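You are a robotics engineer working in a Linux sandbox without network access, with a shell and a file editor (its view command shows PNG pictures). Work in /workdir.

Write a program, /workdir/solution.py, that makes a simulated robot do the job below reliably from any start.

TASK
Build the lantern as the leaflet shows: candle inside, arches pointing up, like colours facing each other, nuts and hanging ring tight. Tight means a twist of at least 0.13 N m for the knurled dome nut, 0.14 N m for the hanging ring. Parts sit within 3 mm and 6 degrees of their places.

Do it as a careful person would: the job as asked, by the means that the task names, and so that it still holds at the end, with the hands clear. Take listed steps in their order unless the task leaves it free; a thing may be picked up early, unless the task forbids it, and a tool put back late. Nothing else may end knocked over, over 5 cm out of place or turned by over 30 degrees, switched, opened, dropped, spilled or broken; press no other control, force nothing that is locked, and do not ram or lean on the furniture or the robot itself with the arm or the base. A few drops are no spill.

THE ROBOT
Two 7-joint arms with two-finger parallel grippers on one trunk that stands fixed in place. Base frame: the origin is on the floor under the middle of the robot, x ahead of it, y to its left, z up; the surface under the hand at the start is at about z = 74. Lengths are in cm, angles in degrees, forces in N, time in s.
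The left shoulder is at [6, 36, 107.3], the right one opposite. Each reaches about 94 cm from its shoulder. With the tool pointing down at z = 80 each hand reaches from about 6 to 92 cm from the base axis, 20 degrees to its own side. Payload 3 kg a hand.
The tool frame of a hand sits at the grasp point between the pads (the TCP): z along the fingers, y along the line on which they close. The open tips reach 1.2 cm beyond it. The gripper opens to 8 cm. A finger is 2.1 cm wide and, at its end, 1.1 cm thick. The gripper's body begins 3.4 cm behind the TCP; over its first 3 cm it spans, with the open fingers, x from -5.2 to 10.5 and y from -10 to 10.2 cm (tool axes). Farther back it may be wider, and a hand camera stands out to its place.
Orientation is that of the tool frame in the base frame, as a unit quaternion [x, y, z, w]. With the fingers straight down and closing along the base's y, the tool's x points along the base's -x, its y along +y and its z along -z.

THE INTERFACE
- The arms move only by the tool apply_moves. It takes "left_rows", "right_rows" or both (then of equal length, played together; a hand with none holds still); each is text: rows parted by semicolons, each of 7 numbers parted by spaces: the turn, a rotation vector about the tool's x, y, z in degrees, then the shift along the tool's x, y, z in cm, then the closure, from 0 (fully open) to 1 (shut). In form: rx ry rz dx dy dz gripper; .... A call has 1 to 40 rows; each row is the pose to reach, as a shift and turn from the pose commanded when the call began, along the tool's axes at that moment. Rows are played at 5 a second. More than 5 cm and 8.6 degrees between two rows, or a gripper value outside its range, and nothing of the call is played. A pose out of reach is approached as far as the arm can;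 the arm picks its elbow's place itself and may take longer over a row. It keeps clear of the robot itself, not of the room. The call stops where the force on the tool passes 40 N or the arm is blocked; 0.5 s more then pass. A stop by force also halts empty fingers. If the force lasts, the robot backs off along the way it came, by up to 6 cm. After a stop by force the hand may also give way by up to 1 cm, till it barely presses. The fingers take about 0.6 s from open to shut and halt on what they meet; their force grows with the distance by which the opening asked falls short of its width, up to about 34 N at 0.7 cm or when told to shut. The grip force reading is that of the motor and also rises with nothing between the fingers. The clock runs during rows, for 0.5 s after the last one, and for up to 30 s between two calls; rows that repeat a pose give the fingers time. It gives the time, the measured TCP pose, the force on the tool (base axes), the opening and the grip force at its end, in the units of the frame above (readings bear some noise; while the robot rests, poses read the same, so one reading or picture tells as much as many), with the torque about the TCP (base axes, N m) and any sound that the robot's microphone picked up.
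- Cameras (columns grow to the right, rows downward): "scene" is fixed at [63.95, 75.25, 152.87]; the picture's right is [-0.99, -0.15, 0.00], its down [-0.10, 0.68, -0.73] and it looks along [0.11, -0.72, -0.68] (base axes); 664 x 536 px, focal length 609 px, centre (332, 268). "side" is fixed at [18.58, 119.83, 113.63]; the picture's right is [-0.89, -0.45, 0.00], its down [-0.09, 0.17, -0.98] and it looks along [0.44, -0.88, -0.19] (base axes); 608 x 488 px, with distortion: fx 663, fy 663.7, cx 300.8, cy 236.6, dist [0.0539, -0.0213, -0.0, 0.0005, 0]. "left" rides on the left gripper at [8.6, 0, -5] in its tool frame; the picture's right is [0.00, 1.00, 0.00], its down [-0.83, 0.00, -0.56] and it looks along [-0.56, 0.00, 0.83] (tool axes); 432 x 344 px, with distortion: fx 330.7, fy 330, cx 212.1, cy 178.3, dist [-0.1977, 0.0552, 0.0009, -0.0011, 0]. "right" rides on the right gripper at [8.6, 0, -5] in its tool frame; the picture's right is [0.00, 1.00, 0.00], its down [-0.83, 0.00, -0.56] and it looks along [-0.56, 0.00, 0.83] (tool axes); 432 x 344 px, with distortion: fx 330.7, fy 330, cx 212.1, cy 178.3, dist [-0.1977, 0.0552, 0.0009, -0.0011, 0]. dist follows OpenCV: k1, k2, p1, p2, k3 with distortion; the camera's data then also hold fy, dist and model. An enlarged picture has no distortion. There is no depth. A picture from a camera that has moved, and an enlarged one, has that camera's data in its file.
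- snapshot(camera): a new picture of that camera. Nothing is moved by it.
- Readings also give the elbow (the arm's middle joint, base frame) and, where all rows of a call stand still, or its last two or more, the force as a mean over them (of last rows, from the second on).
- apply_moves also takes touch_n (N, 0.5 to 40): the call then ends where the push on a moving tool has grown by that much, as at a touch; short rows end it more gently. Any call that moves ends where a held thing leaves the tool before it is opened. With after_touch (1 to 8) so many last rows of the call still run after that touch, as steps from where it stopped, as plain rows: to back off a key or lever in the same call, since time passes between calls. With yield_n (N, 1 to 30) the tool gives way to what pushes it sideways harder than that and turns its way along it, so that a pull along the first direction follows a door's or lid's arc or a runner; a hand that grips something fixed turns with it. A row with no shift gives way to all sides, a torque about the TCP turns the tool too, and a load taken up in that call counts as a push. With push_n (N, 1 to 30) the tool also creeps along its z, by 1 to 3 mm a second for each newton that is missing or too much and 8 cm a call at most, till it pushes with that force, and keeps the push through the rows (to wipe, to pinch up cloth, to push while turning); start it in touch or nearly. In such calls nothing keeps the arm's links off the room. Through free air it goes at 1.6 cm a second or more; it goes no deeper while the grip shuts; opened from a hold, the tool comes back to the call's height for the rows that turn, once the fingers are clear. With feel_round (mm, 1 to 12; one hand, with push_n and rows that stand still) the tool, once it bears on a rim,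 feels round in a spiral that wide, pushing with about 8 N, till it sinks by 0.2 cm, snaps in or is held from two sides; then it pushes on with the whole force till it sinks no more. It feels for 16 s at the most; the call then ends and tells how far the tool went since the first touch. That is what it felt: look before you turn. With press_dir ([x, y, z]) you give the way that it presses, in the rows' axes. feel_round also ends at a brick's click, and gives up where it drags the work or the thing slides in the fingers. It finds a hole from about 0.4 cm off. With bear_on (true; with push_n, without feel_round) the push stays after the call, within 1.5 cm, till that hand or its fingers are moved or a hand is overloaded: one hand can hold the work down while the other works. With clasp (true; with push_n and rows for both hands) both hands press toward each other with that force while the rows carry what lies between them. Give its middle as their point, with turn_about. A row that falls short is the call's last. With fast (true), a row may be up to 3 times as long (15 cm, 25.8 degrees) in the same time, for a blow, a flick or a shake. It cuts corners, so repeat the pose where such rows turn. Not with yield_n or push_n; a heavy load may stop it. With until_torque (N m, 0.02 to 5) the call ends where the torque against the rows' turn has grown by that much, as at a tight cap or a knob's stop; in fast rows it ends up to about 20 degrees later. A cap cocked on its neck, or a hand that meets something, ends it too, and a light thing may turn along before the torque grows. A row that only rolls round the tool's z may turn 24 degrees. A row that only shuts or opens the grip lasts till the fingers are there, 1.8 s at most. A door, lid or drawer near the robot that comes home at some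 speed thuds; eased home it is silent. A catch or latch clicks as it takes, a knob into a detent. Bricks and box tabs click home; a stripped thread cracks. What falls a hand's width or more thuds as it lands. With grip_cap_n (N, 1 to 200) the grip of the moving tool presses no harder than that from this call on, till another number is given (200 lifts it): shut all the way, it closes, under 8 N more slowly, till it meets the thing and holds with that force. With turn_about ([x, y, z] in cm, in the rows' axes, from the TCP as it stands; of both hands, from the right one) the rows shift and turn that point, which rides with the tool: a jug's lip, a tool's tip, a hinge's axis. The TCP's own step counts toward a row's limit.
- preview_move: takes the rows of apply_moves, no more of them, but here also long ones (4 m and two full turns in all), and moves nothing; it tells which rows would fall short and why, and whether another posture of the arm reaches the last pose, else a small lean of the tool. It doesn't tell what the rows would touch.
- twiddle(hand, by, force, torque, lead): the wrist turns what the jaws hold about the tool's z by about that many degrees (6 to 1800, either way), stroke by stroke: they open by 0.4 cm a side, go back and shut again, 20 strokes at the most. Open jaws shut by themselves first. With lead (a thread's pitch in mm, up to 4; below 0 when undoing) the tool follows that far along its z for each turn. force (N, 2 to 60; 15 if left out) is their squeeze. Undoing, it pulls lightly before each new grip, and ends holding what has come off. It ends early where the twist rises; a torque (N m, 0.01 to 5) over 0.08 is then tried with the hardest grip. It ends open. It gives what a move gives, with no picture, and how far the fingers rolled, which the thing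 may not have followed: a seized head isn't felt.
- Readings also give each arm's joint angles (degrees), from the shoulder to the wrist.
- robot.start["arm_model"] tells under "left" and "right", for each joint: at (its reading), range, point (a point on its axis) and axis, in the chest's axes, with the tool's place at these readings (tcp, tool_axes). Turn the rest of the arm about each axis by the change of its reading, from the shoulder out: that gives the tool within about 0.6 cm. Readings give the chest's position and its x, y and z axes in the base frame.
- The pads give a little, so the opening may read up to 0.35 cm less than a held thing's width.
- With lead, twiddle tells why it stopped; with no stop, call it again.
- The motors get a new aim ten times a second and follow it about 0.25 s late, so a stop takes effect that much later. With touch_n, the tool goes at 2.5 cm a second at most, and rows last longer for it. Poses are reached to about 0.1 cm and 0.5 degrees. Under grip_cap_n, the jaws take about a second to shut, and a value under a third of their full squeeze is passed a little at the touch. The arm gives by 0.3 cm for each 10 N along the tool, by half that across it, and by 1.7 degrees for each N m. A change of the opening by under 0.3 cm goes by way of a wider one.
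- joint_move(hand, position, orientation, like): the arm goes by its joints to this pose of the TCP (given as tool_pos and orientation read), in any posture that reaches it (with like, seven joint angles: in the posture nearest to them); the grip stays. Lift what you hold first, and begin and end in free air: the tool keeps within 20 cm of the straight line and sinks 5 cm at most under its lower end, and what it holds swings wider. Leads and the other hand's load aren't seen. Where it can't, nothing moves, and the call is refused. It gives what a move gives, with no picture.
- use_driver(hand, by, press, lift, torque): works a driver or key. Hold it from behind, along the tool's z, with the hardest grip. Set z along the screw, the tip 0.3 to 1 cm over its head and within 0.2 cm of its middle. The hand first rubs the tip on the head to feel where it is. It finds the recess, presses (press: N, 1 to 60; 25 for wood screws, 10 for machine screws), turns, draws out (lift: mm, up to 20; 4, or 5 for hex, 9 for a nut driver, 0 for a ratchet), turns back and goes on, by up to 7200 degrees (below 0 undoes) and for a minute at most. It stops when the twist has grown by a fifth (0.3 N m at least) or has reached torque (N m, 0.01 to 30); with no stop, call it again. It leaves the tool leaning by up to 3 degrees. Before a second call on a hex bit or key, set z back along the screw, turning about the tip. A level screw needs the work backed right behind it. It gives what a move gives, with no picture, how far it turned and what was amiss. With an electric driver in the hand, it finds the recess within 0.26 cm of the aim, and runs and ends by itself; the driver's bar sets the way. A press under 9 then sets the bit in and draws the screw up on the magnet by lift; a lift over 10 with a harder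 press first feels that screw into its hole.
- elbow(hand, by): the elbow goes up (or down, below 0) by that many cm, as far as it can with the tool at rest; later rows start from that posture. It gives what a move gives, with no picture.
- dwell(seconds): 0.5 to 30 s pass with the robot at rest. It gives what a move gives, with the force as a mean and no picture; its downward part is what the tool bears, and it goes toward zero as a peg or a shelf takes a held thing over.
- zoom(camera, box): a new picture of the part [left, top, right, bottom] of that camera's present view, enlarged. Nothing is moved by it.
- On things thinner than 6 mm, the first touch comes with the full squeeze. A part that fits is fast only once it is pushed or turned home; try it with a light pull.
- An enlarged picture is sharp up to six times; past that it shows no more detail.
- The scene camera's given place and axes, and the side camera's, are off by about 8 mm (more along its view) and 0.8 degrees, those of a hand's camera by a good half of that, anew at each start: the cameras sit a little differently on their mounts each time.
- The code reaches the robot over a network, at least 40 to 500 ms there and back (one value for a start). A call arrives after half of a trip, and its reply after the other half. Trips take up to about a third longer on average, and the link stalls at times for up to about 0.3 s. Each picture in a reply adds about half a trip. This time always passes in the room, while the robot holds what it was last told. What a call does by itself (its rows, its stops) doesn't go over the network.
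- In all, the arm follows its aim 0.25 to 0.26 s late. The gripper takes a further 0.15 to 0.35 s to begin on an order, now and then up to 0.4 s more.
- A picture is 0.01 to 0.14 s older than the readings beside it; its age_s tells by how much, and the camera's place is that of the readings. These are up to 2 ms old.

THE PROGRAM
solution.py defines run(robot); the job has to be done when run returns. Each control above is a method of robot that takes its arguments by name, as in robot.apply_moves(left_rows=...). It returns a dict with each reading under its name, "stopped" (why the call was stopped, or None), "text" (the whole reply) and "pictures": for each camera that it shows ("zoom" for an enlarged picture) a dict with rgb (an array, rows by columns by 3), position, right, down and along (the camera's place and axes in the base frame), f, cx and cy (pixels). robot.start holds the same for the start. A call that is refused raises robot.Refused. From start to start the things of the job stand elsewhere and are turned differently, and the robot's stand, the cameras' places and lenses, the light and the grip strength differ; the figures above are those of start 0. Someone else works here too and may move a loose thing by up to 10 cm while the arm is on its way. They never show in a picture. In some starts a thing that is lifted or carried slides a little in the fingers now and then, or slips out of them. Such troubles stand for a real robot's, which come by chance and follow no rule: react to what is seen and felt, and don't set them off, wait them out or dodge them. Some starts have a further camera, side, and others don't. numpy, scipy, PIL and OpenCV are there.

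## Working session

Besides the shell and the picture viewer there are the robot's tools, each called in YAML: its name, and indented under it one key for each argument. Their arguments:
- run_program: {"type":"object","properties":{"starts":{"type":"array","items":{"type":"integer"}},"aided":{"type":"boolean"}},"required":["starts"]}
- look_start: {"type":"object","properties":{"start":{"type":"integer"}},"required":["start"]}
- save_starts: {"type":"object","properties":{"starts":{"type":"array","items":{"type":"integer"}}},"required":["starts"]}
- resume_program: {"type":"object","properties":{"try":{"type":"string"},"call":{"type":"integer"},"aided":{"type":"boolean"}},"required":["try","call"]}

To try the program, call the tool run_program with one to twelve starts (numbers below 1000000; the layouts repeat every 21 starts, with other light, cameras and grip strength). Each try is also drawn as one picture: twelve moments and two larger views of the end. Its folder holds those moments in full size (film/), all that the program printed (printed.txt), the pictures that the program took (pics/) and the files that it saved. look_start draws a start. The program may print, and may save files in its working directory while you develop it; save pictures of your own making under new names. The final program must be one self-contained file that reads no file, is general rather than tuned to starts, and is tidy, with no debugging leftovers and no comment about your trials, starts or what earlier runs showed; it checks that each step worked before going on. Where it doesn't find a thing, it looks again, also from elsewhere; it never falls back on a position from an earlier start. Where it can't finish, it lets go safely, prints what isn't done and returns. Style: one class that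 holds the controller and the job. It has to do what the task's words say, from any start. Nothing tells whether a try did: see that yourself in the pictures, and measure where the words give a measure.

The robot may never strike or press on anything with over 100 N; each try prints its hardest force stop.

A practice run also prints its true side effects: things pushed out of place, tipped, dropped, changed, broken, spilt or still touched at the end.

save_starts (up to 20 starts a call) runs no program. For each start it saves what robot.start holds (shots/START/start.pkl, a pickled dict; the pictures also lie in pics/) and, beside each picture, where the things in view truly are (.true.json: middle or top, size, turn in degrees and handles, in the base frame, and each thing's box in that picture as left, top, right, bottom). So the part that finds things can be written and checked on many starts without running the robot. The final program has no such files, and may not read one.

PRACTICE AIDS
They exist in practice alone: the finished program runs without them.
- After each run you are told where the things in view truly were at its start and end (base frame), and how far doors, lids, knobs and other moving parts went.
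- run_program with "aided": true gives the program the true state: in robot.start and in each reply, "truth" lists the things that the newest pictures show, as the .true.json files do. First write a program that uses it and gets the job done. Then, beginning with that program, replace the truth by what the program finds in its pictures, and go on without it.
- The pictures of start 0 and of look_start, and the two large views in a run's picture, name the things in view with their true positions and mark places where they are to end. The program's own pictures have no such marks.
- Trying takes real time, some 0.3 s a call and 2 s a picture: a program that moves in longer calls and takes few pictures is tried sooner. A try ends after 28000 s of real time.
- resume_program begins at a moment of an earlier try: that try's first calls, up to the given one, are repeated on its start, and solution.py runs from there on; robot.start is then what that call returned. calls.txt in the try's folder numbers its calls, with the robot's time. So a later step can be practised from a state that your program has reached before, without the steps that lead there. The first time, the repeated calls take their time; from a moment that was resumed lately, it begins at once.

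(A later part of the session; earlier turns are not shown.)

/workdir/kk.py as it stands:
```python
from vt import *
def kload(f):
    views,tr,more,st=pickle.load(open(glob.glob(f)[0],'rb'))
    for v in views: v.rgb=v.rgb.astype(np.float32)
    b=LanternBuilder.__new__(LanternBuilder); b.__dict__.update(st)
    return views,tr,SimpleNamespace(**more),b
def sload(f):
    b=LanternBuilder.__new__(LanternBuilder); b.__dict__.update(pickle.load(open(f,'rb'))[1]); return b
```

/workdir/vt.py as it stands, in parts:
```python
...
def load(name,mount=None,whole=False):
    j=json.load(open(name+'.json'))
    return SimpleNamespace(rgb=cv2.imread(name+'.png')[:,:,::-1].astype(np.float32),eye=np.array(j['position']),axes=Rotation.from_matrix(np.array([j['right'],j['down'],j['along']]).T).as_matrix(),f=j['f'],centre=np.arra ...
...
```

```bash
cd /workdir; cat src/i*.py; cat t_cand.py
```

```text
    # ------------------------------------------------------------ fitting the parts

    def fitted(self, kind):
        return [part for part in self.base.parts if part.kind == kind]

    def free_seats(self, kind, seats):
        """Those of the seats that are still empty, the nearest to the robot first."""
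        free = [seat for seat in seats
                if all(norm(part.pose[:2] - seat[:2]) > 2 for part in self.fitted(kind))]
        return sorted(free, key=lambda seat: compose(self.base.pose, seat)[0])

    def know_lantern(self):
        if self.surveyor != self.hand:
            self.measure_lantern()

    def take(self, kind, red, targets):
        """Picks up the most awkward thing of a kind, or first moves it to a better place."""
        hands, leans = self.fitters(kind, self.base.pose), LEANS if kind in self.holder else [0]
        things = [thing for thing in self.loose if (thing.kind, thing.red) == (kind, red)]
        if not things and kind in self.holder:
            self.use(hands[0])
            self.know_lantern()
            things = [part for part in self.check_holder(kind) if part.red == red]
        if not things:
            raise RuntimeError("there is no %s to be had" % kind)
        options = []
        for thing in things:
            down = fallen(thing.pose)
            plan = not (down and kind == "nut") and self.plan(thing, targets, SIDE if down else hands, leans)
            options += [(round(norm(plan[0].tool[4:])), plan[0].hand, thing)] if plan else []
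        if options:
            _, hand, thing = max(options, key=lambda option: option[0])
            self.use(hand)
            if not fallen(thing.pose):
                self.know_lantern()
            self.pick(thing, targets, [hand], leans)
        else:
            self.relocate(max(things, key=self.movable), self.base.pose)

    def fetch(self, kind, seats, red=None):
        """Gets a thing into a hand that can bring it to one of the seats. Gives that seat."""
        for _ in range(8):
            thing, targets = self.held, [compose(self.base.pose, seat) for seat in seats]
            if not thing:
                self.take(kind, red, targets)
                continue
            ready = thing.kind == kind and (kind in self.holder or norm(thing.pose[4:]) < 8)
            if ready and (kind != "roof" or self.surveyor == self.hand):  # it hides the lantern
                for seat, target in zip(seats, targets):
                    if self.placing(self.hand, thing, thing.pose, thing.jaw, target) is not None:
                        thing.seat = seat
                        self.know_lantern()
                        return seat
            if thing.kind not in ("nut", "roof") and meeting(self.hand, thing.kind, thing.pose, thing.jaw):
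                self.hand_over()
            else:
                self.set_aside()
        raise RuntimeError("the %s cannot be brought to its place" % kind)

    def feel_way_in(self):
        self.play([(self.aim[self.hand], 0)] * 3, push_n=5, feel_round=3, press_dir=self.downward())

    def slide_in(self, seat, depth):
        """Lowers the held thing the last `depth` cm onto its seat, and leaves it there."""
        end = self.hover(compose(self.base.pose, seat), depth + 0.5)[2]
        if not self.lower(end + depth - 0.8, 0.1, 2.5):
            self.feel_way_in()
        if end + 1 < self.measured()[2] < end + depth - 0.5:
            self.lower(end + 0.5, 0.4, 7)
        for force in (3.5, 8):
            if self.measured()[2] > end + min(depth - 0.5, 1.2):
                raise RuntimeError("the %s does not go in" % self.held.kind)
            if self.lower(end - 0.6, 0.1, force):
                raise RuntimeError("the %s does not meet its seat" % self.held.kind)
            if self.measured()[2] < end + 0.3:
                break
        self.confirm(self.let_go())

    def confirm(self, thing):
        """Counts a thing in once it is seen to sit on its seat."""
        thing.pose = thing.seat
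        if thing not in self.base.parts:
            self.base.parts.append(thing)
        if not any(self.shows(self.measure_lantern(), thing) for _ in range(2)):
            self.base.parts.remove(thing)
            thing.pose = compose(self.base.pose, thing.seat)
            self.lose(thing, "is not in its place")

    def fit_inside(self, kind):
        """Cup and candle are let go as deep as the hand gets between the rods."""
        if self.held and not (self.held.kind == kind and self.within_reach(self.base.pose, 0)):
            self.set_aside()
        self.place_base()
        self.fetch(kind, [make_pose((0, 0), SEAT[kind])])
        tool = self.hover(at_height(self.base.pose, TABLE + DEEPEST + self.held.pose[2]), 8)
        pose, seen = search([self.picture(self.base.pose, 26)], self.base, self.base.pose, 0.3, 2)
        if seen < 0.35:
            raise RuntimeError("the base has been moved")
        tool[2] = TABLE + DEEPEST
        if not self.lower(tool[2], 1.5):
            raise RuntimeError("the %s met something on its way down" % kind)
        self.settle(tool)
        self.confirm(self.let_go())

    def fit_pillar(self):
        seats = self.free_seats("pillar", [make_pose(rod, PLATE) for rod in RODS])
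        self.slide_in(self.fetch("pillar", seats), ROD_TIP - PLATE)

    def fit_panel(self, red):
        """A panel goes midway between its two pillars, wherever their play has let them stand."""
        sides = [make_pose(4.2 * along(yaw), PLATE, yaw + 90) for yaw in ((0, 180) if red else (90, 270))]
        side = self.fetch("panel", self.free_seats("panel", sides), red)
        one, other = (part.pose[:2] for part in self.fitted("pillar") if norm(part.pose[:2] - side[:2]) < 5)
        yaw = side[3] + wrap(heading(other - one) - side[3], 180)
        self.slide_in(make_pose((one + other) / 2, PLATE, yaw), PILLAR)

    def fit_roof(self):
        self.slide_in(self.fetch("roof", [make_pose((0, 0), SEAT["roof"])]), ROD_TIP - SEAT["roof"])

    # ------------------------------------------------------------ screwing

    def turn(self, axis, *legs, rate=22, **options):
        """Rolls the upright hand round an axis. A leg is an opening, then a yaw and a height."""
        steps, start = [], make_pose(axis, *self.aim[self.hand][2:4])
        for jaw, yaw, z in legs:
            end = make_pose(axis, z, yaw)
            count = max(1, int(np.ceil(abs(yaw - start[3]) / rate)))
            steps += [(pose, jaw) for pose in np.linspace(start, end, count + 1)]
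            start = end
        return self.play(steps, **options)

    def start_thread(self, tip):
        """Sets the held nut or ring on the tip of its thread and gives it a first turn."""
        thing = self.held
        sinking, first_turn = (0.17, 40) if thing.kind == "nut" else (0.03, 140)
        if thing.kind == "ring":
            thing.seat[3] = easy_yaw(self.hand, self.base.pose) + 80 + thing.pose[3] - self.base.pose[3]
        top = self.hover(compose(self.base.pose, at_height(thing.seat, tip)), 0.5)[2]
        if self.lower(top - 0.75, 0.05, 2.5):
            raise RuntimeError("the %s does not meet its thread" % thing.kind)
        if self.measured()[2] > top - sinking:
            self.feel_way_in()
        foot = compose(self.aim[self.hand], thing.pose) - [0, 0, 0, first_turn, 0, 0]
        self.move(tool_for(self.hand, foot, thing.pose), touch_n=8)
        if not self.withstands_pull():
            raise RuntimeError("the %s does not find its thread" % thing.kind)
        self.held, thing.pose, thing.fast = None, relative(self.base.pose, foot), False
        self.base.parts.append(thing)

    def withstands_pull(self):
        pose = self.aim[self.hand]
        free = self.move(at_height(pose, pose[2] + 0.5), step=0.05, touch_n=2.5)
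        if not free:
            self.move(pose)
        return not free

    def on_thread(self, kind, seats, tip):
        """Gives a nut or ring that is started on its thread, and its axis, with the hand at it."""
        if all(part.fast for part in self.fitted(kind)):
            self.fetch(kind, seats)
            self.start_thread(tip)
            thing = self.base.parts[-1]
        else:
            thing = self.base.parts[-1]
            self.know_lantern()
            thing.pose = thing.seat
            tool = backed(compose(self.base.pose, thing.seat), KINDS[kind].grip)
            tool[3] = easy_yaw(self.hand, tool) + wrap(tool[3] - easy_yaw(self.hand, tool), 180)
            self.travel(at_height(tool, self.safe_height(tool)), jaw=thing.jaw)
            if not self.lower(tool[2] + 0.4):
                raise RuntimeError("the hand does not get at the %s" % kind)
        return thing, compose(self.base.pose, thing.pose)

    def check_hold(self, thing, least):
        if self.now[self.hand + "_width"] < least:
            self.set_jaw(thing.jaw)
            self.base.parts.remove(thing)
            thing.pose, thing.fast = compose(self.base.pose, thing.seat), True
            self.lose(thing, "has come off its thread")

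    def fit_nut(self):
        """Runs a nut down with a grip so light that it slips at the end, then tightens it.
        The strokes stay on the side away from the roof's dome."""
        seats = self.free_seats("nut", [make_pose(rod, SEAT["nut"], heading(rod)) for rod in RODS])
        nut, axis = self.on_thread("nut", seats, ROD_TIP)
        middle = self.base.pose[3] + nut.seat[3]
        middle += 180 * round((self.aim[self.hand][3] - middle) / 180)
        low = TABLE + SEAT["nut"] + 1.35
        for z in np.linspace(low + 0.5, low + 0.1, 22):
            if not self.turn(axis, (2.6, middle + 50, z), (0, middle - 50, z - 0.02), grip_cap_n=12):
                raise RuntimeError("the hand was stopped at the nut")
            self.check_hold(nut, 1.2)
        nut.fast = self.tighten_nut(axis, middle, low)
        self.finish_screwing(nut)

    def twist(self, axis, yaw, z, torque, rate, **options):
        """Turns with shut fingers towards a yaw. Tells whether that torque came first."""
        if self.turn(axis, (0, yaw, z), rate=rate, until_torque=torque, **options):
            return False
        if "torque grew" not in self.now["text"]:
            raise RuntimeError("the hand was stopped while turning")
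        return True

    def tighten_nut(self, axis, middle, low):
        """Strokes with the hardest grip until the nut is tight, and more for a margin."""
        def stroke(torque, rate):
            self.set_jaw(2.6)
            self.turn(axis, (2.6, middle + 35, low))
            self.set_jaw(0)
            return self.twist(axis, middle - 35, low, torque, rate)

        tight = any(stroke(TIGHT["nut"] + 0.01, 8) for _ in range(12))
        for rate in (8, 8, 20, 20) * tight:
            stroke(TIGHT["nut"] + 0.09, rate)
        return tight

    def fit_ring(self):
        """Turns the ring by half turns with a light grip until it meets the roof, then tightens it."""
        ring, axis = self.on_thread("ring", [make_pose((0, 0), SEAT["ring"])], STUD_TIP)
        stop = easy_yaw(self.hand, axis) - 100
        for z in np.maximum(self.aim[self.hand][2] - 0.04 * np.arange(20), TABLE + SEAT["ring"] + 3.5):
            self.fresh_hold(ring, axis, stop, z)
            met = self.twist(axis, stop, z, 0.1, 12, grip_cap_n=12) or self.torque() > 0.12
            self.check_hold(ring, 0.2)
            if met:
                self.fresh_hold(ring, axis, stop, z)
                ring.fast = self.tighten_ring(axis, z)
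            ring.seat[3] = self.measured()[3] - self.base.pose[3]
            if ring.fast:
                break
        self.finish_screwing(ring)

    def fresh_hold(self, ring, axis, stop, z):
        """Takes the open fingers half a turn back round the ring, if the wrist is near its stop."""
        yaw = self.aim[self.hand][3]
        if yaw < stop + 50:
            self.set_jaw(ring.jaw)
            self.turn(axis, (ring.jaw, yaw + 178, z))

    def torque(self):
        return self.now[self.hand + "_wrist_torque"][2]

    def tighten_ring(self, axis, z):
        """Turns on in small steps, bearing down so that the lantern does not turn along."""
        self.set_jaw(0)
        for step in range(8):
            self.turn(axis, (0, self.aim[self.hand][3] - 6, z - 0.2 - 0.03 * step), rate=2)
            if self.torque() > TIGHT["ring"] + 0.11:
                return True
        return False

    def finish_screwing(self, thing):
        self.set_jaw(thing.jaw)
        self.rise()
        if not thing.fast:
            raise RuntimeError("the %s does not get tight" % thing.kind)
        self.confirm(thing)

    # ------------------------------------------------------------ the job

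    def calibrated(self):
        return all(mount.any() for mount in self.mount.values())

    def begin(self):
        """Calibrates both hand cameras and surveys the table, from other places if need be."""
        for shift in (0, 3, -3):
            views = []
            for hand in SIDE:
                self.use(hand)
                views.append(self.overview(70 - shift, 18.5 + 1.5 * SIDE[hand] + 2 * shift))
                if not self.mount[hand].any():
                    self.calibrate(views[-1])
            if self.calibrated():
                self.survey(views)
            if not self.lost:
                return
        raise RuntimeError("not all things are to be seen")

    def come_free(self):
        """Opens fingers that may be shut on something fixed, and takes the hand up."""
        if not self.held and self.jaw[self.hand] == 0:
            self.set_jaw(min(8, self.now[self.hand + "_width"] + 1.2))
        self.rise()

    def recover(self):
        self.come_free()
        if self.wound_up():
            self.park()
        self.surveyor = None
        while self.lost and self.calibrated():
            self.hunt(self.lost[0])

    def insist(self, step, *arguments):
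        """Does a step, or else finds out how things are now and tries again. Tells if it is done."""
        before = sum(part.fast for part in self.base.parts)
        for attempt in range(10):
            try:
                if attempt:
                    self.recover()
                if sum(part.fast for part in self.base.parts) == before:
                    step(*arguments)
                return True
            except (RuntimeError, self.robot.Refused) as trouble:
                print("Trouble: %s." % trouble)
        return False

    def steps(self):
        return ([("find the parts", self.begin), ("seat the cup", self.fit_inside, "cup"),
                 ("put the candle in", self.fit_inside, "candle"),
                 ("lay out the small parts", self.make_handy)]
                + [("fit a pillar", self.fit_pillar)] * 4
                + [("fit a red panel", self.fit_panel, True)] * 2
                + [("fit a green panel", self.fit_panel, False)] * 2
                + [("put the roof on", self.fit_roof)] + [("tighten a nut", self.fit_nut)] * 4
                + [("tighten the ring", self.fit_ring)])

    def withdraw(self):
        """Puts down what the hand may still hold, and takes the hand away."""
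        for action in (self.come_free, lambda: self.held and self.set_aside(), self.park):
            try:
                action()
            except (RuntimeError, self.robot.Refused) as trouble:
                print("Trouble: %s." % trouble)

    def build(self):
        steps = self.steps()
        while steps and self.insist(*steps[0][1:]):
            steps.pop(0)
        self.withdraw()
        print("Not done: %s." % ", ".join(step[0] for step in steps) if steps else "The lantern is built.")


def run(robot):
    LanternBuilder(robot).build()
import vt,os
from kk import *
import multiprocessing as mp
NAMES = dict(base='lantern base', roof='roof', cup='cup', candle='candle', ring='ring', nut='nut', pillar='grooved', panel='glazed')
SEEN=[]
def weigh(views, thing, guess, reach):
    pose, seen = refine(views, thing, guess, reach)
    sc=[scan(views, thing, pose[None, :3], pose[None] * [0, 0, 0, 1, 1, 1], 0.06).item()]+[scan([v], thing, pose[None, :3], pose[None] * [0, 0, 0, 1, 1, 1], 0.06).item() for v in views]
    SEEN.append((pose,seen,sc,reach)); return pose,0.
vt.weigh=weigh
def one(f):
    views,tr,m,b=kload(f); t=m.thing
    for th in [t]+b.things()+b.base.parts:
        for k,v in dict(home=None,seat=None,fast=True).items():
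            if not hasattr(th,k): setattr(th,k,v)
    SEEN.clear(); b.recognise(views,t,m.point)
    c=[x for x in tr if NAMES[t.kind] in x['name'] and (t.kind!='candle' or 'cup' not in x['name'])]
    return f,t.kind,[(p,s,sc,r,b.possible(t,p),min([norm(x['centre']-middle_of(t,p)) for x in c]+[99])) for p,s,sc,r in SEEN],m.pose
if __name__=='__main__':
    fs=[f for f in sorted(glob.glob('runs/*/k*hunt*.pkl')) if 'base' not in f and '025_' not in f and not ('030_start12' in f and 'ring' in f and '0231' not in f)]
    out=[]
    with mp.Pool(2) as p:
        for s in p.imap(one,fs): out.append(s); pickle.dump(out,open('v/cand.pkl','wb'))
```

```bash
cd /workdir; cat > t_cand2.py <<'E'
import pickle,numpy as np
out=pickle.load(open('v/cand.pkl','rb'))
print(len(out))
for f,kind,c,pose in out:
    c=[x for x in c if x[4]]
    if kind=='ring': 
        good=[x for x in c if pose is not None and np.linalg.norm(x[0][:3]-pose[:3])<1]; bad=[x for x in c if not(pose is not None and np.linalg.norm(x[0][:3]-pose[:3])<2)]
    else:
        good=[x for x in c if x[5]<0.6]; bad=[x for x in c if x[5]>1.5]
    def d(x): return 'seen %.2f scan %s z%.1f lean %3.0f'%(x[1],np.round(x[2],2),x[0][2]-74,np.linalg.norm(x[0][4:])) if x else '-'
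    sc=lambda x:x[1]+x[2][0]
    print(f[5:],kind); print('    good',d(max(good,key=sc,default=None))); print('    bad ',d(max(bad,key=sc,default=None)))
E
python3 t_cand2.py; ls runs/*/k*hunt*.pkl | wc -l
```

```text
20
024_start10/k0203_huntnut.pkl nut
    good seen 0.71 scan [0.65 0.63 0.64 0.67] z-0.0 lean   0
    bad  seen 0.56 scan [0.32 0.05 0.49 0.42] z2.5 lean  86
024_start20/k0462_huntpanel.pkl panel
    good seen 0.89 scan [0.79 0.83 0.76 0.78] z0.1 lean  90
    bad  seen 0.74 scan [0.27 0.3  0.21 0.31] z1.9 lean  91
024_start3/k0673_huntpanel.pkl panel
    good seen 0.92 scan [0.63 0.44 0.66 0.83] z0.1 lean  90
    bad  seen 0.70 scan [0.3  0.39 0.29 0.22] z0.9 lean  90
026_start14/k0466_huntnut.pkl nut
    good seen 0.67 scan [0.62 0.59 0.58 0.67] z-0.0 lean   0
    bad  seen 0.57 scan [0.33 0.43 0.25 0.  ] z2.3 lean  89
026_start14/k0867_huntnut.pkl nut
    good seen 0.74 scan [0.61 0.57 0.59 0.66] z-0.0 lean   0
    bad  seen 0.60 scan [0.35 0.32 0.37 0.  ] z2.6 lean  90
026_start14/k1345_huntnut.pkl nut
    good seen 0.72 scan [0.59 0.55 0.58 0.65] z-0.1 lean   0
    bad  seen 0.62 scan [0.3  0.25 0.35 0.  ] z2.6 lean  90
026_start14/k1632_huntpanel.pkl panel
    good seen 0.85 scan [0.44 0.37 0.44 0.56] z1.6 lean   2
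    bad  seen 0.74 scan [0.19 0.23 0.17 0.17] z1.5 lean  90
026_start5/k0417_huntpanel.pkl panel
    good seen 0.78 scan [0.4  0.37 0.45 0.39] z1.5 lean   2
    bad  seen 0.51 scan [0.35 0.41 0.3  0.35] z1.7 lean  91
026_start5/k0481_huntpanel.pkl panel
    good seen 0.78 scan [0.57 0.52 0.6  0.58] z0.9 lean   3
    bad  seen 0.55 scan [0.38 0.25 0.37 0.62] z1.5 lean  22
026_start5/k0527_huntpanel.pkl panel
    good seen 0.78 scan [0.29 0.32 0.32 0.21] z1.6 lean   0
    bad  seen 0.52 scan [0.3  0.35 0.28 0.3 ] z1.8 lean  16
026_start9/k0435_huntpanel.pkl panel
    good seen 0.94 scan [0.54 0.51 0.53 0.59] z0.8 lean   0
    bad  seen 0.64 scan [0.24 0.28 0.18 0.24] z1.7 lean  91
028_start12/k0047_huntpanel.pkl panel
    good -
    bad  seen 0.64 scan [0.36 0.37 0.33 0.38] z1.6 lean  91
028_start13/k0051_huntroof.pkl roof
    good seen 1.00 scan [0.88 0.95 0.88 0.82] z0.1 lean   0
    bad  seen 0.45 scan [0.27 0.28 0.28 0.25] z0.1 lean   0
028_start13/k0125_huntring.pkl ring
    good seen 0.73 scan [0.7  0.72 0.68 0.7 ] z1.1 lean 101
    bad  seen 0.60 scan [0.49 0.49 0.44 0.54] z1.1 lean 102
028_start15/k0050_huntpillar.pkl pillar
    good seen 0.82 scan [0.43 0.5  0.38 0.42] z-0.0 lean   0
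    bad  seen 0.37 scan [0.31 0.26 0.28 0.3 ] z0.8 lean  95
028_start15/k0066_huntpillar.pkl pillar
    good seen 0.82 scan [0.49 0.51 0.48 0.48] z-0.0 lean   0
    bad  seen 0.62 scan [0.33 0.39 0.19 0.39] z2.2 lean  90
028_start15/k0079_huntpillar.pkl pillar
    good -
    bad  seen 0.54 scan [0.3  0.42 0.24 0.26] z0.9 lean  91
028_start16/k0050_huntnut.pkl nut
    good seen 0.81 scan [0.69 0.69 0.68 0.71] z-0.0 lean   0
    bad  seen 0.57 scan [0.24 0.28 0.33 0.13] z2.3 lean  96
028_start16/k0097_huntring.pkl ring
    good seen 0.86 scan [0.71 0.65 0.66 0.8 ] z0.0 lean   0
    bad  seen 0.68 scan [0.28 0.02 0.45 0.2 ] z1.6 lean   0
028_start16/k0150_huntnut.pkl nut
    good seen 0.67 scan [0.43 0.59 0.34 0.35] z-0.2 lean   0
    bad  seen 0.57 scan [0.26 0.24 0.2  0.37] z2.5 lean  88
109
```

```bash
cd /workdir; cat dev_tail.py; cat mk.py; cat kk.py; cat ed.py; cat t36.py
```

```text
# ================================================================ DEV
import pickle, time, traceback, os
np.set_printoptions(precision=2, suppress=True, linewidth=200)
LOG = open('log.txt', 'a')
G = SimpleNamespace(n=CFG.get('call', 0), t=0, depth=0, b=None, pics=0, truth=[], worst=0)
def log(*a):
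    print('%4d %4.0f %s' % (G.n, G.t, ' ' * G.depth), *a, file=LOG, flush=True)
class Stop(Exception): pass
class Proxy:
    def __init__(s, r): s.r = r; s.start = r.start; s.Refused = r.Refused
    def __getattr__(s, name):
        def call(**kw):
            if G.n > CFG.get('maxn', 2500) or G.t > CFG.get('maxt', 3000): raise Stop('call guard')
            o = getattr(s.r, name)(**kw); G.n += 1; G.t = o.get('time_s', G.t)
            if o.get('truth'): G.truth = o['truth']
            if name == 'apply_moves':
                q = o[G.b.hand + '_joint angles']
                if abs(q[0]) > 70: log('joints', G.b.hand, q, o[G.b.hand + '_tool_pos'])
                h = G.b.hand
                extra = [l for l in o['text'].split('\n') if not l.startswith(('left_', 'right_', 'chest', 'time_s', 'left joints', 'right joints'))]
                if extra or CFG.get('all'):
                    log('.', h[0], np.array(o[h + '_tool_pos']), 'F', o[h + '_ft_force'], 'T', o[h + '_wrist_torque'][2], 'w', o[h + '_width'], {k: v for k, v in kw.items() if 'rows' not in k and k != 'press_dir'}, *[e[:150] for e in extra])
            return o
        return call
def short(a):
    if isinstance(a, SimpleNamespace): return getattr(a, 'kind', 'view')
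    if isinstance(a, np.ndarray): return str(a) if a.size <= 7 else 'arr'
    if isinstance(a, (list, tuple)): return '[%s]' % ' '.join(short(x) for x in a[:4])
    if isinstance(a, dict): return 'both'
    if callable(a): return 'fn'
    return '%.2f' % a if isinstance(a, float) else str(a)
def wrapm(name, after=None, show=True):
    f = getattr(LanternBuilder, name)
    def g(self, *a, **k):
        if show: log(name, self.hand[0], *[short(x) for x in a])
        G.depth += 1
        try: r = f(self, *a, **k)
        except RuntimeError as e:
            if not getattr(e, 'said', 0): log('!!', name, e); e.said = 1
            raise
        finally: G.depth -= 1
        if after: after(self, r, *a)
        return r
    setattr(LanternBuilder, name, g)
NAMES = dict(base='lantern base', roof='roof', cup='cup', candle='candle', ring='ring', nut='nut', pillar='grooved', panel='glazed')
def truth_near(kind, point):
    c = [t for t in G.truth if NAMES.get(kind, '??') in t['name'] and (kind != 'candle' or 'cup' not in t['name'])]
    return min(c, key=lambda t: norm(np.array(t['centre']) - point[:3])) if c else None
def true_of(thing, pose):
    mid = middle_of(thing, pose); t = truth_near(thing.kind, mid)
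    if not t: return ''
    return 'true d=%s z=%s dyaw=%.0f tilt=%s' % (np.array(t['centre'][:2]) - mid[:2], t['foot_top_z'][0], wrap(t['yaw'] - pose[3], KINDS[thing.kind].period or 360), t.get('tilt'))
def overlay(views, thing, pose, tag):
    ims = []
    for v in views:
        im = v.rgb[:, :, ::-1].astype(np.uint8).copy()
        for p in project(v, placed(seen_outline(v, thing, pose), pose)[:, 0]):
            if abs(p).max() < 1e4: cv2.circle(im, (int(round(p[0])), int(round(p[1]))), 0, (255, 0, 255), -1)
        ims.append(cv2.resize(im, (int(im.shape[1] * 440 / im.shape[0]), 440)) if im.shape[0] != 440 else im)
    cv2.imwrite('o%04d_%s.jpg' % (G.n, tag.replace(' ', '')), np.hstack(ims))
def keep(views, tag, **more):
    pickle.dump(([SimpleNamespace(**dict(vars(v), fields={}, rgb=v.rgb.astype(np.uint8))) for v in views], G.truth, more,
                 {k: v for k, v in G.b.__dict__.items() if k not in ('robot', 'now')}), open('k%04d_%s.pkl' % (G.n, tag), 'wb'))
_search, _fit = search, fit
def search(views, thing, pose, radius, turn):
    r = _search(views, thing, pose, radius, turn)
    if len(views) > 1 or thing.kind != 'base' or radius < .5:
        log('~', thing.kind, r[0][:4], 'moved', (r[0] - pose)[[0, 1, 3]], 'seen %.2f' % r[1], true_of(thing, r[0]))
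        if r[1] < CFG.get('draw', 0.62) or (thing.kind in ('nut', 'ring', 'roof') and r[0][2] > 80):
            overlay(views, thing, r[0], thing.kind)
            if r[0][2] > 80 or r[1] < .5: keep(views, thing.kind.replace(' ', ''), thing=thing, pose=r[0])
    return r
def fit(views, thing, guess, spread, reach=0.25, landmarks=()):
    r = _fit(views, thing, guess, spread, reach, landmarks)
    if landmarks: log('~ mount', r[2], 'seen %.2f' % r[1])
    elif G.b.held is thing: G.heldfits.append((r, views))
    return r
G.heldfits = []
def after_inspect(b, r, *a):
    (pose, seen, _), views = max(G.heldfits, key=lambda x: x[0][1] + 0.05 * x[0][0][2]); G.heldfits = []
    log('~ held', b.held.kind, b.held.pose, 'moved', pose[[0, 1, 2, 4, 5]], 'seen %.2f' % seen, true_of(b.held, b.foot()))
    if seen < CFG.get('draw', 0.62) or a: overlay(views, b.held, pose, 'held' + b.held.kind); keep(views, 'held' + b.held.kind, thing=b.held, pose=pose)
def after_recognise(b, r, views, thing, point):
    r, seen = r
    log('~ recognised', thing.kind, r, 'seen %.2f' % seen, '' if r is None else true_of(thing, r), truth_near(thing.kind, point))
    keep(views, 'hunt' + thing.kind.replace(' ', ''), thing=thing, point=point, pose=r)
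    if r is not None: overlay(views, thing, r, 'hunt' + thing.kind)
def after_locate(b, thing):
    log(' located', thing.kind, thing.pose, true_of(thing, thing.pose))
    if fallen(thing.pose): overlay(G.views[-2:], thing, thing.pose, 'loc' + thing.kind); keep(G.views[-2:], 'loc' + thing.kind, thing=thing, pose=thing.pose)
G.views = []
def after_look(b, r, *a): G.views = G.views[-2:] + [r]
wrapm('look', after_look, False)
def after_turn(b, r, axis, *legs):
    t = truth_near('nut' if len(b.fitted('ring')) == 0 else 'ring', b.measured()) or {}
    base = truth_near('base', b.base.pose) or {}
    log(' turn', r, b.measured()[:4], 'w', b.now[b.hand + '_width'], b.now[b.hand + '_finger_force'], 'F', b.now[b.hand + '_ft_force'], 'T', b.now[b.hand + '_wrist_torque'][2], '|', t.get('centre'), t.get('yaw'), t.get('foot_top_z'), '|', base.get('centre'), base.get('yaw'))
for m in 'fit_inside make_handy fit_pillar fit_panel fit_roof fit_nut fit_ring relocate pull_base hunt feel_way_in set_aside hand_over slide shift_lantern haul'.split(): wrapm(m)
wrapm('grip', lambda b, r, thing, g: log(' gripped', r, b.measured(), 'w', b.now[b.hand + '_width'], b.now[b.hand + '_finger_force'], 'offset', g.offset))
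wrapm('hover', lambda b, r, target, *a: log(' hover tool', r, 'foot miss', (b.foot() - target)[:3], b.foot()[4:]), False)
wrapm('let_go', lambda b, r: log(' let go', r.kind, r.pose), False)
wrapm('survey', lambda b, r, v: log(' missing', [t.kind for t in b.lost], 'base', b.base.pose[[0, 1, 3]], *['%s%s' % (t.kind, t.pose[:2]) for t in b.loose]), False)
wrapm('check_holder', lambda b, r, kind: log(' holder', [bool(p.red) for p in r]), False)
wrapm('locate', lambda b, r, thing, yaw: after_locate(b, thing), False)
wrapm('inspect_held', after_inspect, False)
wrapm('recognise', after_recognise, False)
wrapm('turn', after_turn, False)
_pull = LanternBuilder.withstands_pull
def pull(self):
    pose = self.aim[self.hand]; r = _pull(self); log(' PULL', self.held.kind, r)
    if CFG.get('nopull') and not r: self.move(pose, step=.1, touch_n=4); return True
    return r
LanternBuilder.withstands_pull = pull
for m in 'confirm slide_in start_thread pick measure_lantern travel rise fetch take calibrate recover begin'.split(): wrapm(m, None, False)
_play = LanternBuilder.play
G.count = {}; G.armed = G.radius = None; G.last = None
def play(self, steps, **o):
    t = self.held
    if t is not None and t is not G.last and 'chaos' in CFG:
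        G.last = t; n = G.count[t.kind] = G.count.get(t.kind, 0) + 1; G.armed = G.plan.get((t.kind, n))
        late = G.count[t.kind, 'l'] = G.count.get((t.kind, 'l'), 0) + (t.kind not in ('nut', 'ring') or bool(self.fitted('roof')))
        G.radius = G.plan.get((t.kind, 'r', late))
    if t is None: G.last = G.armed = G.radius = None
    if t is not None and G.radius and not o:
        near = [k for k, (p, _) in enumerate(steps) if norm(p[:2] - self.base.pose[:2]) < G.radius]
        if near:
            k = near[0]; G.radius = None
            _play(self, steps[:k + 1] + [(steps[k][0], t.jaw)] * 4)
            log('CHAOS drop', t.kind, self.foot()); self.lose(t, 'was dropped for a test')
    if G.armed is not None and not o:
        if G.armed < len(steps):
            k = G.armed; G.armed = None; rest = steps[k:k + 2]
            _play(self, steps[:k] + [(p, t.jaw) for p, _ in rest + rest[-1:] * 3])
            log('CHAOS drop', t.kind, self.foot()); self.lose(t, 'was dropped for a test')
        G.armed -= len(steps)
    return _play(self, steps, **o)
LanternBuilder.play = play
_insist = LanternBuilder.insist
def insist(self, step, *a):
    if G.step >= CFG.get('stop', 99): raise Stop('stage end')
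    t0 = time.process_time()
    r = _insist(self, step, *a); G.step += 1
    log('== step %d done' % G.step, r, 'cpu %.0f' % (time.process_time() - t0))
    pickle.dump((G.n, {k: v for k, v in self.__dict__.items() if k not in ('robot', 'now')}), open('state%02d.pkl' % G.step, 'wb'))
    return r
LanternBuilder.insist = insist
_steps = LanternBuilder.steps
LanternBuilder.steps = lambda self: _steps(self)[CFG.get('step', 0):]
def run(robot):
    G.b = b = LanternBuilder(Proxy(robot)); G.step = CFG.get('step', 0)
    if 'state' in CFG: b.__dict__.update(pickle.load(open(CFG['state'], 'rb'))[1])
    if 'chaos' in CFG:
        base = [t for t in robot.start['truth'] if 'base' in t['name']][0]['centre']
        G.plan = CFG['chaos'][min(CFG['chaos'], key=lambda k: norm(np.array(k) - base[:2]))]
    try:
        if 'test' in globals(): test(b)
        else: b.build()
    except Stop as e: print(e, 't=%.0f' % G.t, 'calls', G.n)
    except Exception: log(traceback.format_exc()); print(traceback.format_exc()[-600:])
"""mk.py [final] [stop=N] [from=RUNDIR:STEP] [test=file] [key=value]"""
import sys,glob,pickle
src=''.join(open(f).read() for f in sorted(glob.glob('src/*.py')))
if sys.argv[1:]==['final']: open('solution.py','w').write(src); sys.exit()
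cfg={}; extra=''
for a in sys.argv[1:]:
    k,v=a.split('=')
    if k=='from':
        d,s=v.split(':'); d=glob.glob('/workdir/runs/'+d+'*')[0]; cfg['state']='%s/state%02d.pkl'%(d,int(s)); cfg['step']=int(s); cfg['call']=pickle.load(open(cfg['state'],'rb'))[0]; print('resume',d.split('/')[-1],'call',cfg['call'])
    elif k=='test': extra=open(v).read()
    else: cfg[k]=eval(v)
open('solution.py','w').write(src+'\nCFG=%r\n'%cfg+open('dev_tail.py').read()+extra)
from vt import *
def kload(f):
    views,tr,more,st=pickle.load(open(glob.glob(f)[0],'rb'))
    for v in views: v.rgb=v.rgb.astype(np.float32)
    b=LanternBuilder.__new__(LanternBuilder); b.__dict__.update(st)
    return views,tr,SimpleNamespace(**more),b
def sload(f):
    b=LanternBuilder.__new__(LanternBuilder); b.__dict__.update(pickle.load(open(f,'rb'))[1]); return b
def sub(f,*pairs):
    import glob
    p=glob.glob('/workdir/src/%s_*.py'%f)[0] if len(f)==1 else '/workdir/'+f; s=open(p).read()
    for a,b in zip(pairs[::2],pairs[1::2]):
        assert s.count(a)==1,(f,s.count(a),a[:70]); s=s.replace(a,b)
    open(p,'w').write(s)
def between(f,a,b,new):
    import glob
    p=glob.glob('/workdir/src/%s_*.py'%f)[0] if len(f)==1 else '/workdir/'+f; s=open(p).read()
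    i=s.index(a); j=s.index(b,i) if b else len(s); open(p,'w').write(s[:i]+new+s[j:])
from kk import *
M=pickle.load(open('shots/12/start.pkl','rb'))['arm_model']['left']
def fk(q):
    T=np.eye(4); T[2,3]=107.3; out=[]
    for a,at,p,ax in zip(q,M['at'],M['point'],M['axis']):
        out.append((T[:3,:3]@p+T[:3,3],T[:3,:3]@ax))
        R=Rotation.from_rotvec(np.radians(a-at)*np.array(ax)/norm(ax)).as_matrix(); S=np.eye(4); S[:3,:3]=R; S[:3,3]=p-R@p; T=T@S
    return out,T[:3,:3]@M['tcp']+T[:3,3]
b=sload('runs/030_start12/state03.pkl'); bl=b.blocks()
rods=[to_room(np.r_[r,13.3],b.base.pose) for r in RODS]; print(rods)
for name,q,pose in (('start',[36.6, 81.9, -36.8, 45.7, 45.2, 27.9, -4.8],[89.31,7.92,80.39,-10.2,33.69,-5.93]),('down',[29.0, 80.3, -21.2, 43.5, 22.6, 23.7, 4.1],[89.91,7.71,80.17,-9.64,34.96,-6.69]),('near',[21.9, 76.0, -5.7, 48.2, -3.4, 22.6, 14.6],[89.15,7.75,79.86,-10.43,33.44,-5.74])):
    J,t=fk(q); pose=np.array(pose); print(name,'tcp',t,'elbow',J[3][0],'wrist',J[5][0],'axis6',J[5][1],'axis5',J[4][1],'model wrist',shoulder('left')+wrist('left',pose))
    B=arm_balls('left',pose,4.8)[-8:]; print(B[:,:3].round(1).tolist(),distances(B,bl)-5.3)
    B=arm_balls('left',at_height(pose,77.2),4.8)[-8:]; print('at grasp',distances(B,bl)-5.3)
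    w,a6,a5=J[5][0],J[5][1],J[4][1]; e=np.cross(a5,a6)
    print(' rod in forearm axes',[(np.array([a5,a6,e])@(r-w)).round(1) for r in rods[:1]])
    for p in b.holder['panel'].parts[:2]:
        c=to_room(np.array([[-3.65,0,10.4],[3.65,0,10.4]]),compose(b.holder['panel'].pose,p.pose)); print(' panel corners',c.round(1).tolist(),((c-w)@np.array([a5,a6,e]).T).round(1).tolist())
```

```bash
cd /workdir; for d in runs/02[0-9]* runs/03*; do echo "$d: $(tail -n 1 $d/printed.txt | cut -c1-110) | troubles $(grep -c Trouble $d/printed.txt) | $(tail -n1 $d/log.txt 2>/dev/null| cut -c1-10)"; done; cat mock.py
```

```text
runs/020_start16:  | troubles 0 | 
runs/020_start17:  | troubles 0 | 
runs/020_start18:  | troubles 0 | 
runs/020_start19:  | troubles 0 | 
runs/020_start20:  | troubles 0 | 
runs/021_start13: Not done: put the candle in, lay out the small parts, fit a pillar, fit a pillar, fit a pillar, fit a pillar,  | troubles 4 |  121  283 
runs/021_start3: Not done: put the candle in, lay out the small parts, fit a pillar, fit a pillar, fit a pillar, fit a pillar,  | troubles 4 |  155  350 
runs/022_start10: Not done: fit a red panel, fit a green panel, fit a green panel, put the roof on, tighten a nut, tighten a nut | troubles 7 |  602 1122 
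runs/022_start13: Not done: fit a green panel, fit a green panel, put the roof on, tighten a nut, tighten a nut, tighten a nut,  | troubles 8 |  694 1186 
runs/022_start3: Not done: fit a red panel, fit a green panel, fit a green panel, put the roof on, tighten a nut, tighten a nut | troubles 9 |  684 1232 
runs/022_start8: Not done: fit a red panel, fit a red panel, fit a green panel, fit a green panel, put the roof on, tighten a n | troubles 4 |  424  840 
runs/023_start0: {'at': [11.83, 5.12, 6.64, 117.65, -0.7, 57.26, 18.83], 'range': [[-164.0, 164.0], [-99.0, 99.0], [-164.0, 164 | troubles 0 | 
runs/024_start0: Not done: tighten a nut, tighten a nut, tighten the ring. | troubles 8 |  975 2423 
runs/024_start10: Not done: tighten a nut, tighten a nut, tighten the ring. | troubles 9 |  933 2136 
runs/024_start20: Not done: fit a green panel, fit a green panel, put the roof on, tighten a nut, tighten a nut, tighten a nut,  | troubles 9 |  462  922 
runs/024_start3: Not done: fit a green panel, put the roof on, tighten a nut, tighten a nut, tighten a nut, tighten a nut, tigh | troubles 11 |  673 1322 
runs/025_start0:  | troubles 0 | 
runs/025_start10:  | troubles 0 | 
runs/025_start20:  | troubles 0 | 
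runs/025_start7:  | troubles 1 | 
runs/026_start1: The lantern is built. | troubles 0 |  876 2014 
runs/026_start14: The lantern is built. | troubles 7 | 2033 4594 
runs/026_start5: The lantern is built. | troubles 3 |  942 2249 
runs/026_start9: The lantern is built. | troubles 3 |  912 1943 
runs/027_start21: stage end t=55 calls 24 | troubles 0 |   24   55 
runs/027_start22: stage end t=49 calls 24 | troubles 0 |   24   49 
runs/027_start23: stage end t=57 calls 24 | troubles 0 |   24   57 
runs/027_start24: stage end t=48 calls 24 | troubles 0 |   24   48 
runs/027_start25: stage end t=54 calls 24 | troubles 0 |   24   54 
runs/027_start26: stage end t=53 calls 24 | troubles 0 |   24   53 
runs/027_start27: stage end t=57 calls 24 | troubles 0 |   24   57 
runs/027_start28: stage end t=51 calls 24 | troubles 0 |   24   51 
runs/027_start29: stage end t=50 calls 24 | troubles 0 |   24   50 
runs/027_start30: stage end t=47 calls 24 | troubles 0 |   24   47 
runs/027_start31: stage end t=49 calls 24 | troubles 0 |   24   49 
runs/027_start32: stage end t=48 calls 24 | troubles 0 |   24   48 
runs/028_start12: Trouble the panel cannot be brought within easy reach | troubles 16 |   52  144 
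runs/028_start13:  | troubles 4 | 
runs/028_start15: Trouble the pillar cannot be brought within easy reach | troubles 16 |   79  235 
runs/028_start16: gym nut True 54 s | troubles 4 |  250  576 
runs/028_start17: Trouble the candle cannot be brought within easy reach | troubles 8 |   96  242 
runs/028_start18: Trouble the pillar cannot be brought within easy reach | troubles 16 |   51  114 
runs/028_start19: gym panel True 107 s | troubles 1 |  217  509 
runs/028_start3: Trouble the candle cannot be brought within easy reach | troubles 8 |  173  356 
runs/029_start15: The lantern is built. | troubles 4 | 1172 2635 
runs/029_start16: The lantern is built. | troubles 5 | 1197 2918 
runs/029_start18: Not done: tighten a nut, tighten the ring. | troubles 13 |  929 1998 
runs/029_start3: The lantern is built. | troubles 2 | 1034 2202 
runs/030_start12: Not done: lay out the small parts, fit a pillar, fit a pillar, fit a pillar, fit a pillar, fit a red panel, fi | troubles 11 |  394  974 
runs/030_start13: Not done: fit a red panel, fit a green panel, fit a green panel, put the roof on, tighten a nut, tighten a nut | troubles 12 |  530 1096 
runs/030_start18: The lantern is built. | troubles 2 | 1065 2321 
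runs/030_start19: Not done: fit a pillar, fit a red panel, fit a red panel, fit a green panel, fit a green panel, put the roof o | troubles 10 |  414  801 
runs/031_start12: near [ 89.15   7.75  79.86 -10.43  33.44  -5.74] [21.9, 76.0, -5.7, 48.2, -3.4, 22.6, 14.6] [36.99, 24.53, 106 | troubles 0 |  237  522 
"""Logic test: kinematic robot, perception replaced by the truth. mock.py START [p_drop] [seed]"""
import warnings; warnings.simplefilter('ignore')
import sys,os,json,glob,pickle,time,traceback
exec(''.join(open(f).read() for f in sorted(glob.glob('/workdir/src/*.py'))))
np.set_printoptions(precision=2,suppress=True,linewidth=170)
N=int(sys.argv[1]); P=float(sys.argv[2]) if len(sys.argv)>2 else 0; rng=np.random.default_rng([N,int(sys.argv[3]) if len(sys.argv)>3 else 0])
V=os.environ.get('V')
import re,copy
_f=sorted(f for f in glob.glob('/workdir/runs/*/state01.pkl') if int(re.search(r'start(\d+)',f)[1])%21==N and f>'/workdir/runs/024')
if not _f: sys.exit()
_s=pickle.load(open(_f[-1],'rb'))[1]; LEAF=_s['leaflet']
W=[thing_of(t.kind,at_height(t.pose,TABLE)) for t in [_s['base'],*_s['holder'].values(),*_s['loose']]]
for h in _s['holder'].values():
    for k,p in enumerate(h.parts): W.append(thing_of(p.kind,compose(h.pose,p.pose),red=None if p.kind=='pillar' else k%2==0))
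def of(k): return [t for t in W if t.kind==k]
BASE=of('base')[0]
class Refused(Exception): pass
class Robot:
    Refused=Refused
    def __init__(s):
        st=pickle.load(open('/workdir/shots/%d/start.pkl'%N,'rb')); s.t=0; s.n=0; s.drops=0; s.force=False
        s.pose={h:make_pose(st[h+'_tool_pos'],st[h+'_tool_pos'][2]) for h in SIDE}; s.w={h:8. for h in SIDE}; s.held={h:None for h in SIDE}; s.off={}; s.start=s.reply()
    def reply(s,stopped=None,text=''):
        o=dict(stopped=stopped,text=text,time_s=s.t)
        for h in SIDE:
            p=s.pose[h]; o[h+'_tool_pos']=list(p[:3]); o[h+'_orientation']=list(Rotation.from_matrix(attitude(p)@DOWN).as_quat()); o[h+'_width']=s.w[h]
            o[h+'_wrist_torque']=[0,0,.3*bool(s.held[h] and getattr(s.held[h],'turned',0)>1510)]; o[h+'_joint angles']=[0]*6+[SIDE[h]*(p[3]-azimuth(h,p))]
        return o
    def floor(s,t):
        r=relative(BASE.pose,t.pose); rod=min(norm(r[:2]-x) for x in RODS)
        if t.kind=='nut' and rod<.2: return TABLE+12.5 if getattr(t,'on',0) else TABLE+12.97
        if t.kind=='ring' and norm(r[:2])<.2: return TABLE+16.2 if getattr(t,'on',0) else TABLE+16.75
        if t.kind=='roof' and norm(r[:2])<.3: return TABLE+12.1
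        if abs(r[:2]).max()<5.7 and t is not BASE: return TABLE+SEAT.get(t.kind,PLATE)
        return TABLE
    def low(s,t): return t.pose[2] if norm(t.pose[4:])<3 else to_room(hull(t.kind),t.pose)[:,2].min()
    def drop(s,t):
        lean=rng.choice([l for l in KINDS[t.kind].rests if l%180]); 
        for _ in range(999):
            xy=t.pose[:2]+rng.normal(0,4.5,2); p=np.r_[xy,TABLE,0,0,0]+resting(t,lean,rng.uniform(0,360))
            if xy[0]>57 and gaps(to_room(hull(t.kind),p),np.vstack([LEAF]+[blocks_of(o) for o in W if o is not t])).min()>.1: break
        t.pose=p; s.drops+=1; s.last=(t.kind,p.copy(),gaps(middle_of(t,p)[None],blocks_of(BASE)[:1]).min()); print('   DROP',t.kind,p)
    def apply_moves(s,touch_n=None,until_torque=None,**kw):
        h='left' if 'left_rows' in kw else 'right'; rows=np.array([[float(x) for x in r.split()] for r in kw[h+'_rows'].split(';')])
        assert 1<=len(rows)<=40,len(rows); s.n+=1; s.t+=.9
        p0=s.pose[h]; A=attitude(p0)@DOWN; prev=np.zeros(7); text=''
        for r in rows:
            d=(Rotation.from_rotvec(prev[:3],degrees=True).inv()*Rotation.from_rotvec(r[:3],degrees=True)).as_rotvec(degrees=True)
            assert norm(r[3:6]-prev[3:6])<=5 and (norm(d)<=8.6 or (norm(d[:2])<.3 and norm(d)<=24)) and 0<=r[6]<=1,(d,r,prev); prev=r
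        for r in rows:
            m=np.eye(4); m[:3,:3]=A@Rotation.from_rotvec(r[:3],degrees=True).as_matrix()@DOWN; m[:3,3]=p0[:3]+A@r[3:6]
            old=s.pose[h]; p=s.pose[h]=pose_of(m,old[3]); jaw=8*(1-r[6]); s.t+=max(.2,norm(p[:3]-old[:3])/2.5*bool(touch_n)); t=s.held[h]
            if norm(wrist(h,p))>72.2 or roll_room(h,p)<0: print('   REACH',h,p,norm(wrist(h,p)),roll_room(h,p))
            if jaw>0 and t:
                s.held[h]=None; s.t+=.6
                if t is not BASE and t not in s.held.values() and not getattr(t,'on',0):
                    if norm(t.pose[4:])<25:
                        if t.kind in('nut','ring') and s.floor(t)>80: t.on=1; t.turned=0
                        t.pose=make_pose(t.pose,s.floor(t),t.pose[3])
                        if t.kind=='panel' and s.floor(t)==TABLE: s.drop(t)
                t=None
            if jaw==0 and s.w[h]>0 and not t and (h,'shut') not in s.off:
                c=[(abs(to_own(to_room(hull(o.kind) if o.kind!='roof' else np.array([[0,0,3.9]]),o.pose),p))/[1.3,s.w[h]/2+.1,1.6]).max(1).min() for o in W]; s.t+=.6
                if min(c)<1:
                    t=s.held[h]=W[int(np.argmin(c))]; s.off[h]=relative(p,t.pose); s.w[h]=KINDS[t.kind].width if norm(s.off[h][4:])<1 and t is not BASE else max(.3,s.w[h]-1.7 if s.w[h]<8 else 7.3)
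                    if t.kind in('ring','roof'): s.w[h]=KINDS[t.kind].width
                    s.carry=t.kind=='roof' and any(getattr(o,'on',0) for o in W)
                    if s.carry: t=s.held[h]=BASE
                    s.slip=t.kind not in('base','roof') and not getattr(t,'on',0) and (rng.random()<P and s.drops<4 or s.force and not s.drops); s.path=0; s.when=rng.uniform(3,32)
            if not t: s.w[h]=jaw
            if t is BASE:
                rod=min((to_room(np.r_[x,0],t.pose) for x in RODS),key=lambda q:norm(q[:2]-old[:2])); step=p[:2]-old[:2]
                yaw=t.pose[3]+wrap(heading(rod[:2]+step-t.pose[:2])-heading(rod[:2]-t.pose[:2])); new=make_pose(rod[:2]+step-norm(RODS[0])*along(heading(rod[:2]+step-t.pose[:2])),TABLE,yaw)
                if s.carry: new=t.pose+np.r_[step,0,0,0,0]
                for o in W:
                    if o is not t and abs(relative(t.pose,o.pose)[:2]).max()<5.7: o.pose=compose(new,relative(t.pose,o.pose))
                t.pose=new
            elif t and getattr(t,'on',0):
                t.turned+=old[3]-p[3]; full=1500; t.pose[3]+=p[3]-old[3]; t.pose[2]=s.floor(t)+.47*max(0,1-t.turned/full)
                if until_torque and t.turned>full+10: return s.reply('torque','torque grew')
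            elif t:
                t.pose=compose(p,s.off[h]); gap=s.low(t)-s.floor(t)
                if gap<-.03 and p[2]<old[2]-.01 and touch_n: p[2]-=gap; t.pose[2]-=gap; return s.reply('touch')
                s.path+=norm(p[:3]-old[:3])
                if s.slip and 2<gap and s.path>s.when and s.held[OTHER[h]] is None: s.drop(t); s.held[h]=None; s.w[h]=0; return s.reply('left','left the tool')
            if not t and jaw==0 and (touch_n or 'push_n' in kw):
                for o in W:
                    if o.kind in FLAT and fallen(o.pose):
                        B=to_room(np.array([[x,0,z] for z in np.arange(.5,10.2,.5) for x in (np.arange(-3,3.1,.5) if o.kind=='panel' else [0])]),o.pose); top=B[:,2].max()+KINDS[o.kind].width/2
                        if norm(B[:,:2]-old[:2],axis=1).min()<2 and lowest_tip(p,0)<top+.02:
                            if touch_n: p[2]+=top-lowest_tip(p,0); return s.reply('touch')
                            o.pose[:2]+=p[:2]-old[:2]
            if not t and touch_n and lowest_tip(p,s.w[h])<TABLE: p[2]+=TABLE-lowest_tip(p,s.w[h]); return s.reply('touch')
        return s.reply()
def near(thing,pose,r):
    c=[t for t in of(thing.kind) if norm(middle_of(thing_of(t.kind),t.pose)-middle_of(thing_of(t.kind),pose))<r]
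    if not c: return pose,0.
    t=min(c,key=lambda t:norm(t.pose[:3]-pose[:3])); p=t.pose.copy()
    if not fallen(p): p[3]=pose[3]+(wrap(p[3]-pose[3],KINDS[t.kind].period) if KINDS[t.kind].period else 0)
    return p,.9
def search(views,thing,pose,radius,turn):
    p,seen=near(thing,pose,radius+.8); return (pose,0.) if fallen(p) else (p,seen)
def refine(views,thing,guess,reach): return near(thing,guess,1)
def likely_poses(*a): return []
def project(v,p,m=None): return p
def sample(rgb,p):
    t=min(of('panel'),key=lambda t:norm(t.pose[:2]-p[0,3,:2])); return np.array([[[100+50*bool(t.red),120,1.]]])
L=LanternBuilder
def pic(self,point,size): R.t+=.6; R.n+=1; return SimpleNamespace(rgb=None)
L.picture=pic
def cal(self,v): self.mount[self.hand][0]=1; R.t+=15
L.calibrate=cal
def survey(self,views):
    self.leaflet=LEAF
    for k in dict.fromkeys(t.kind for t in self.lost):
        for t,w in zip([t for t in self.lost if t.kind==k],of(k)): self.found(t,w.pose.copy())
L.survey=survey
def recognise(self,views,thing,point):
    alike=[compose(w.pose,p.pose) for w in self.things() for p in w.parts if p.kind==thing.kind]+[o.pose for o in self.loose if o.kind==thing.kind]
    c=[t for t in of(thing.kind) if norm(t.pose[:2]-point[:2])<20 and all(norm(t.pose[:3]-a[:3])>1 for a in alike)]
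    return (c[0].pose.copy(),.9) if c else (None,0)
L.recognise=recognise
def ins(self,doubt=1): R.t+=.6; R.n+=1
L.inspect_held=ins
L.withstands_pull=lambda self: True
def wrapm(name):
    f=getattr(L,name)
    def g(self,*a,**k):
        print('%5.0f'%R.t,name,self.hand,*[getattr(x,'kind','') for x in a],a[1].tool if name=='grip' else '',a[1].offset if name=='grip' else ''); return f(self,*a,**k)
    setattr(L,name,g)
if V:
    for m in 'grip hand_over set_aside relocate pull_base hunt confirm slide haul'.split(): wrapm(m)
if os.environ.get('FORK'):
    _ins=L.insist; STEP=[0]; ONLY=os.environ.get('ONLY')
    def insist(self,step,*a):
        global rng
        STEP[0]+=1
        for k in range(int(os.environ['FORK'])):
            if STEP[0]==1 or (ONLY and ONLY!='%d.%d'%(STEP[0],k)) or (os.environ.get('STEPS') and str(STEP[0]) not in os.environ['STEPS'].split(',')): continue
            sys.stdout.flush()
            if os.fork(): os.wait(); continue
            import io
            rng=np.random.default_rng([N,STEP[0],k]); R.force=True; t=R.t; c=time.time(); so=sys.stdout
            if not ONLY: sys.stdout=io.StringIO()
            try: ok=_ins(self,step,*a)
            except Exception: ok=False; print(traceback.format_exc()[-400:])
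            txt='' if ONLY else sys.stdout.getvalue(); sys.stdout=so
            if R.drops: print('RES',N,'%d.%d'%(STEP[0],k),'ok' if ok else 'FAIL',*R.last[:2],'gap %.1f'%R.last[2],'drops',R.drops,'t %.0f cpu %.0f'%(R.t-t,time.time()-c),'REACH' if 'REACH' in txt else '','' if ok else txt.strip().split('\n')[-1],flush=True)
            if not ok: pickle.dump(({k:v for k,v in self.__dict__.items() if k not in ('robot','now')},txt),open('v/f_%d_%d.%d.pkl'%(N,STEP[0],k),'wb'))
            os._exit(0)
        if ONLY and STEP[0]>=int(ONLY.split('.')[0]): sys.exit()
        return _ins(self,step,*a)
    L.insist=insist
R=Robot(); t0=time.time(); run(R)
print('start',N,'robot s %.0f'%R.t,'calls',R.n,'cpu %.0f'%(time.time()-t0),'in place',sum(abs(relative(BASE.pose,t.pose)[:2]).max()<5 for t in W)-1,'of',len(W)-3,BASE.pose[[0,1,3]])
```

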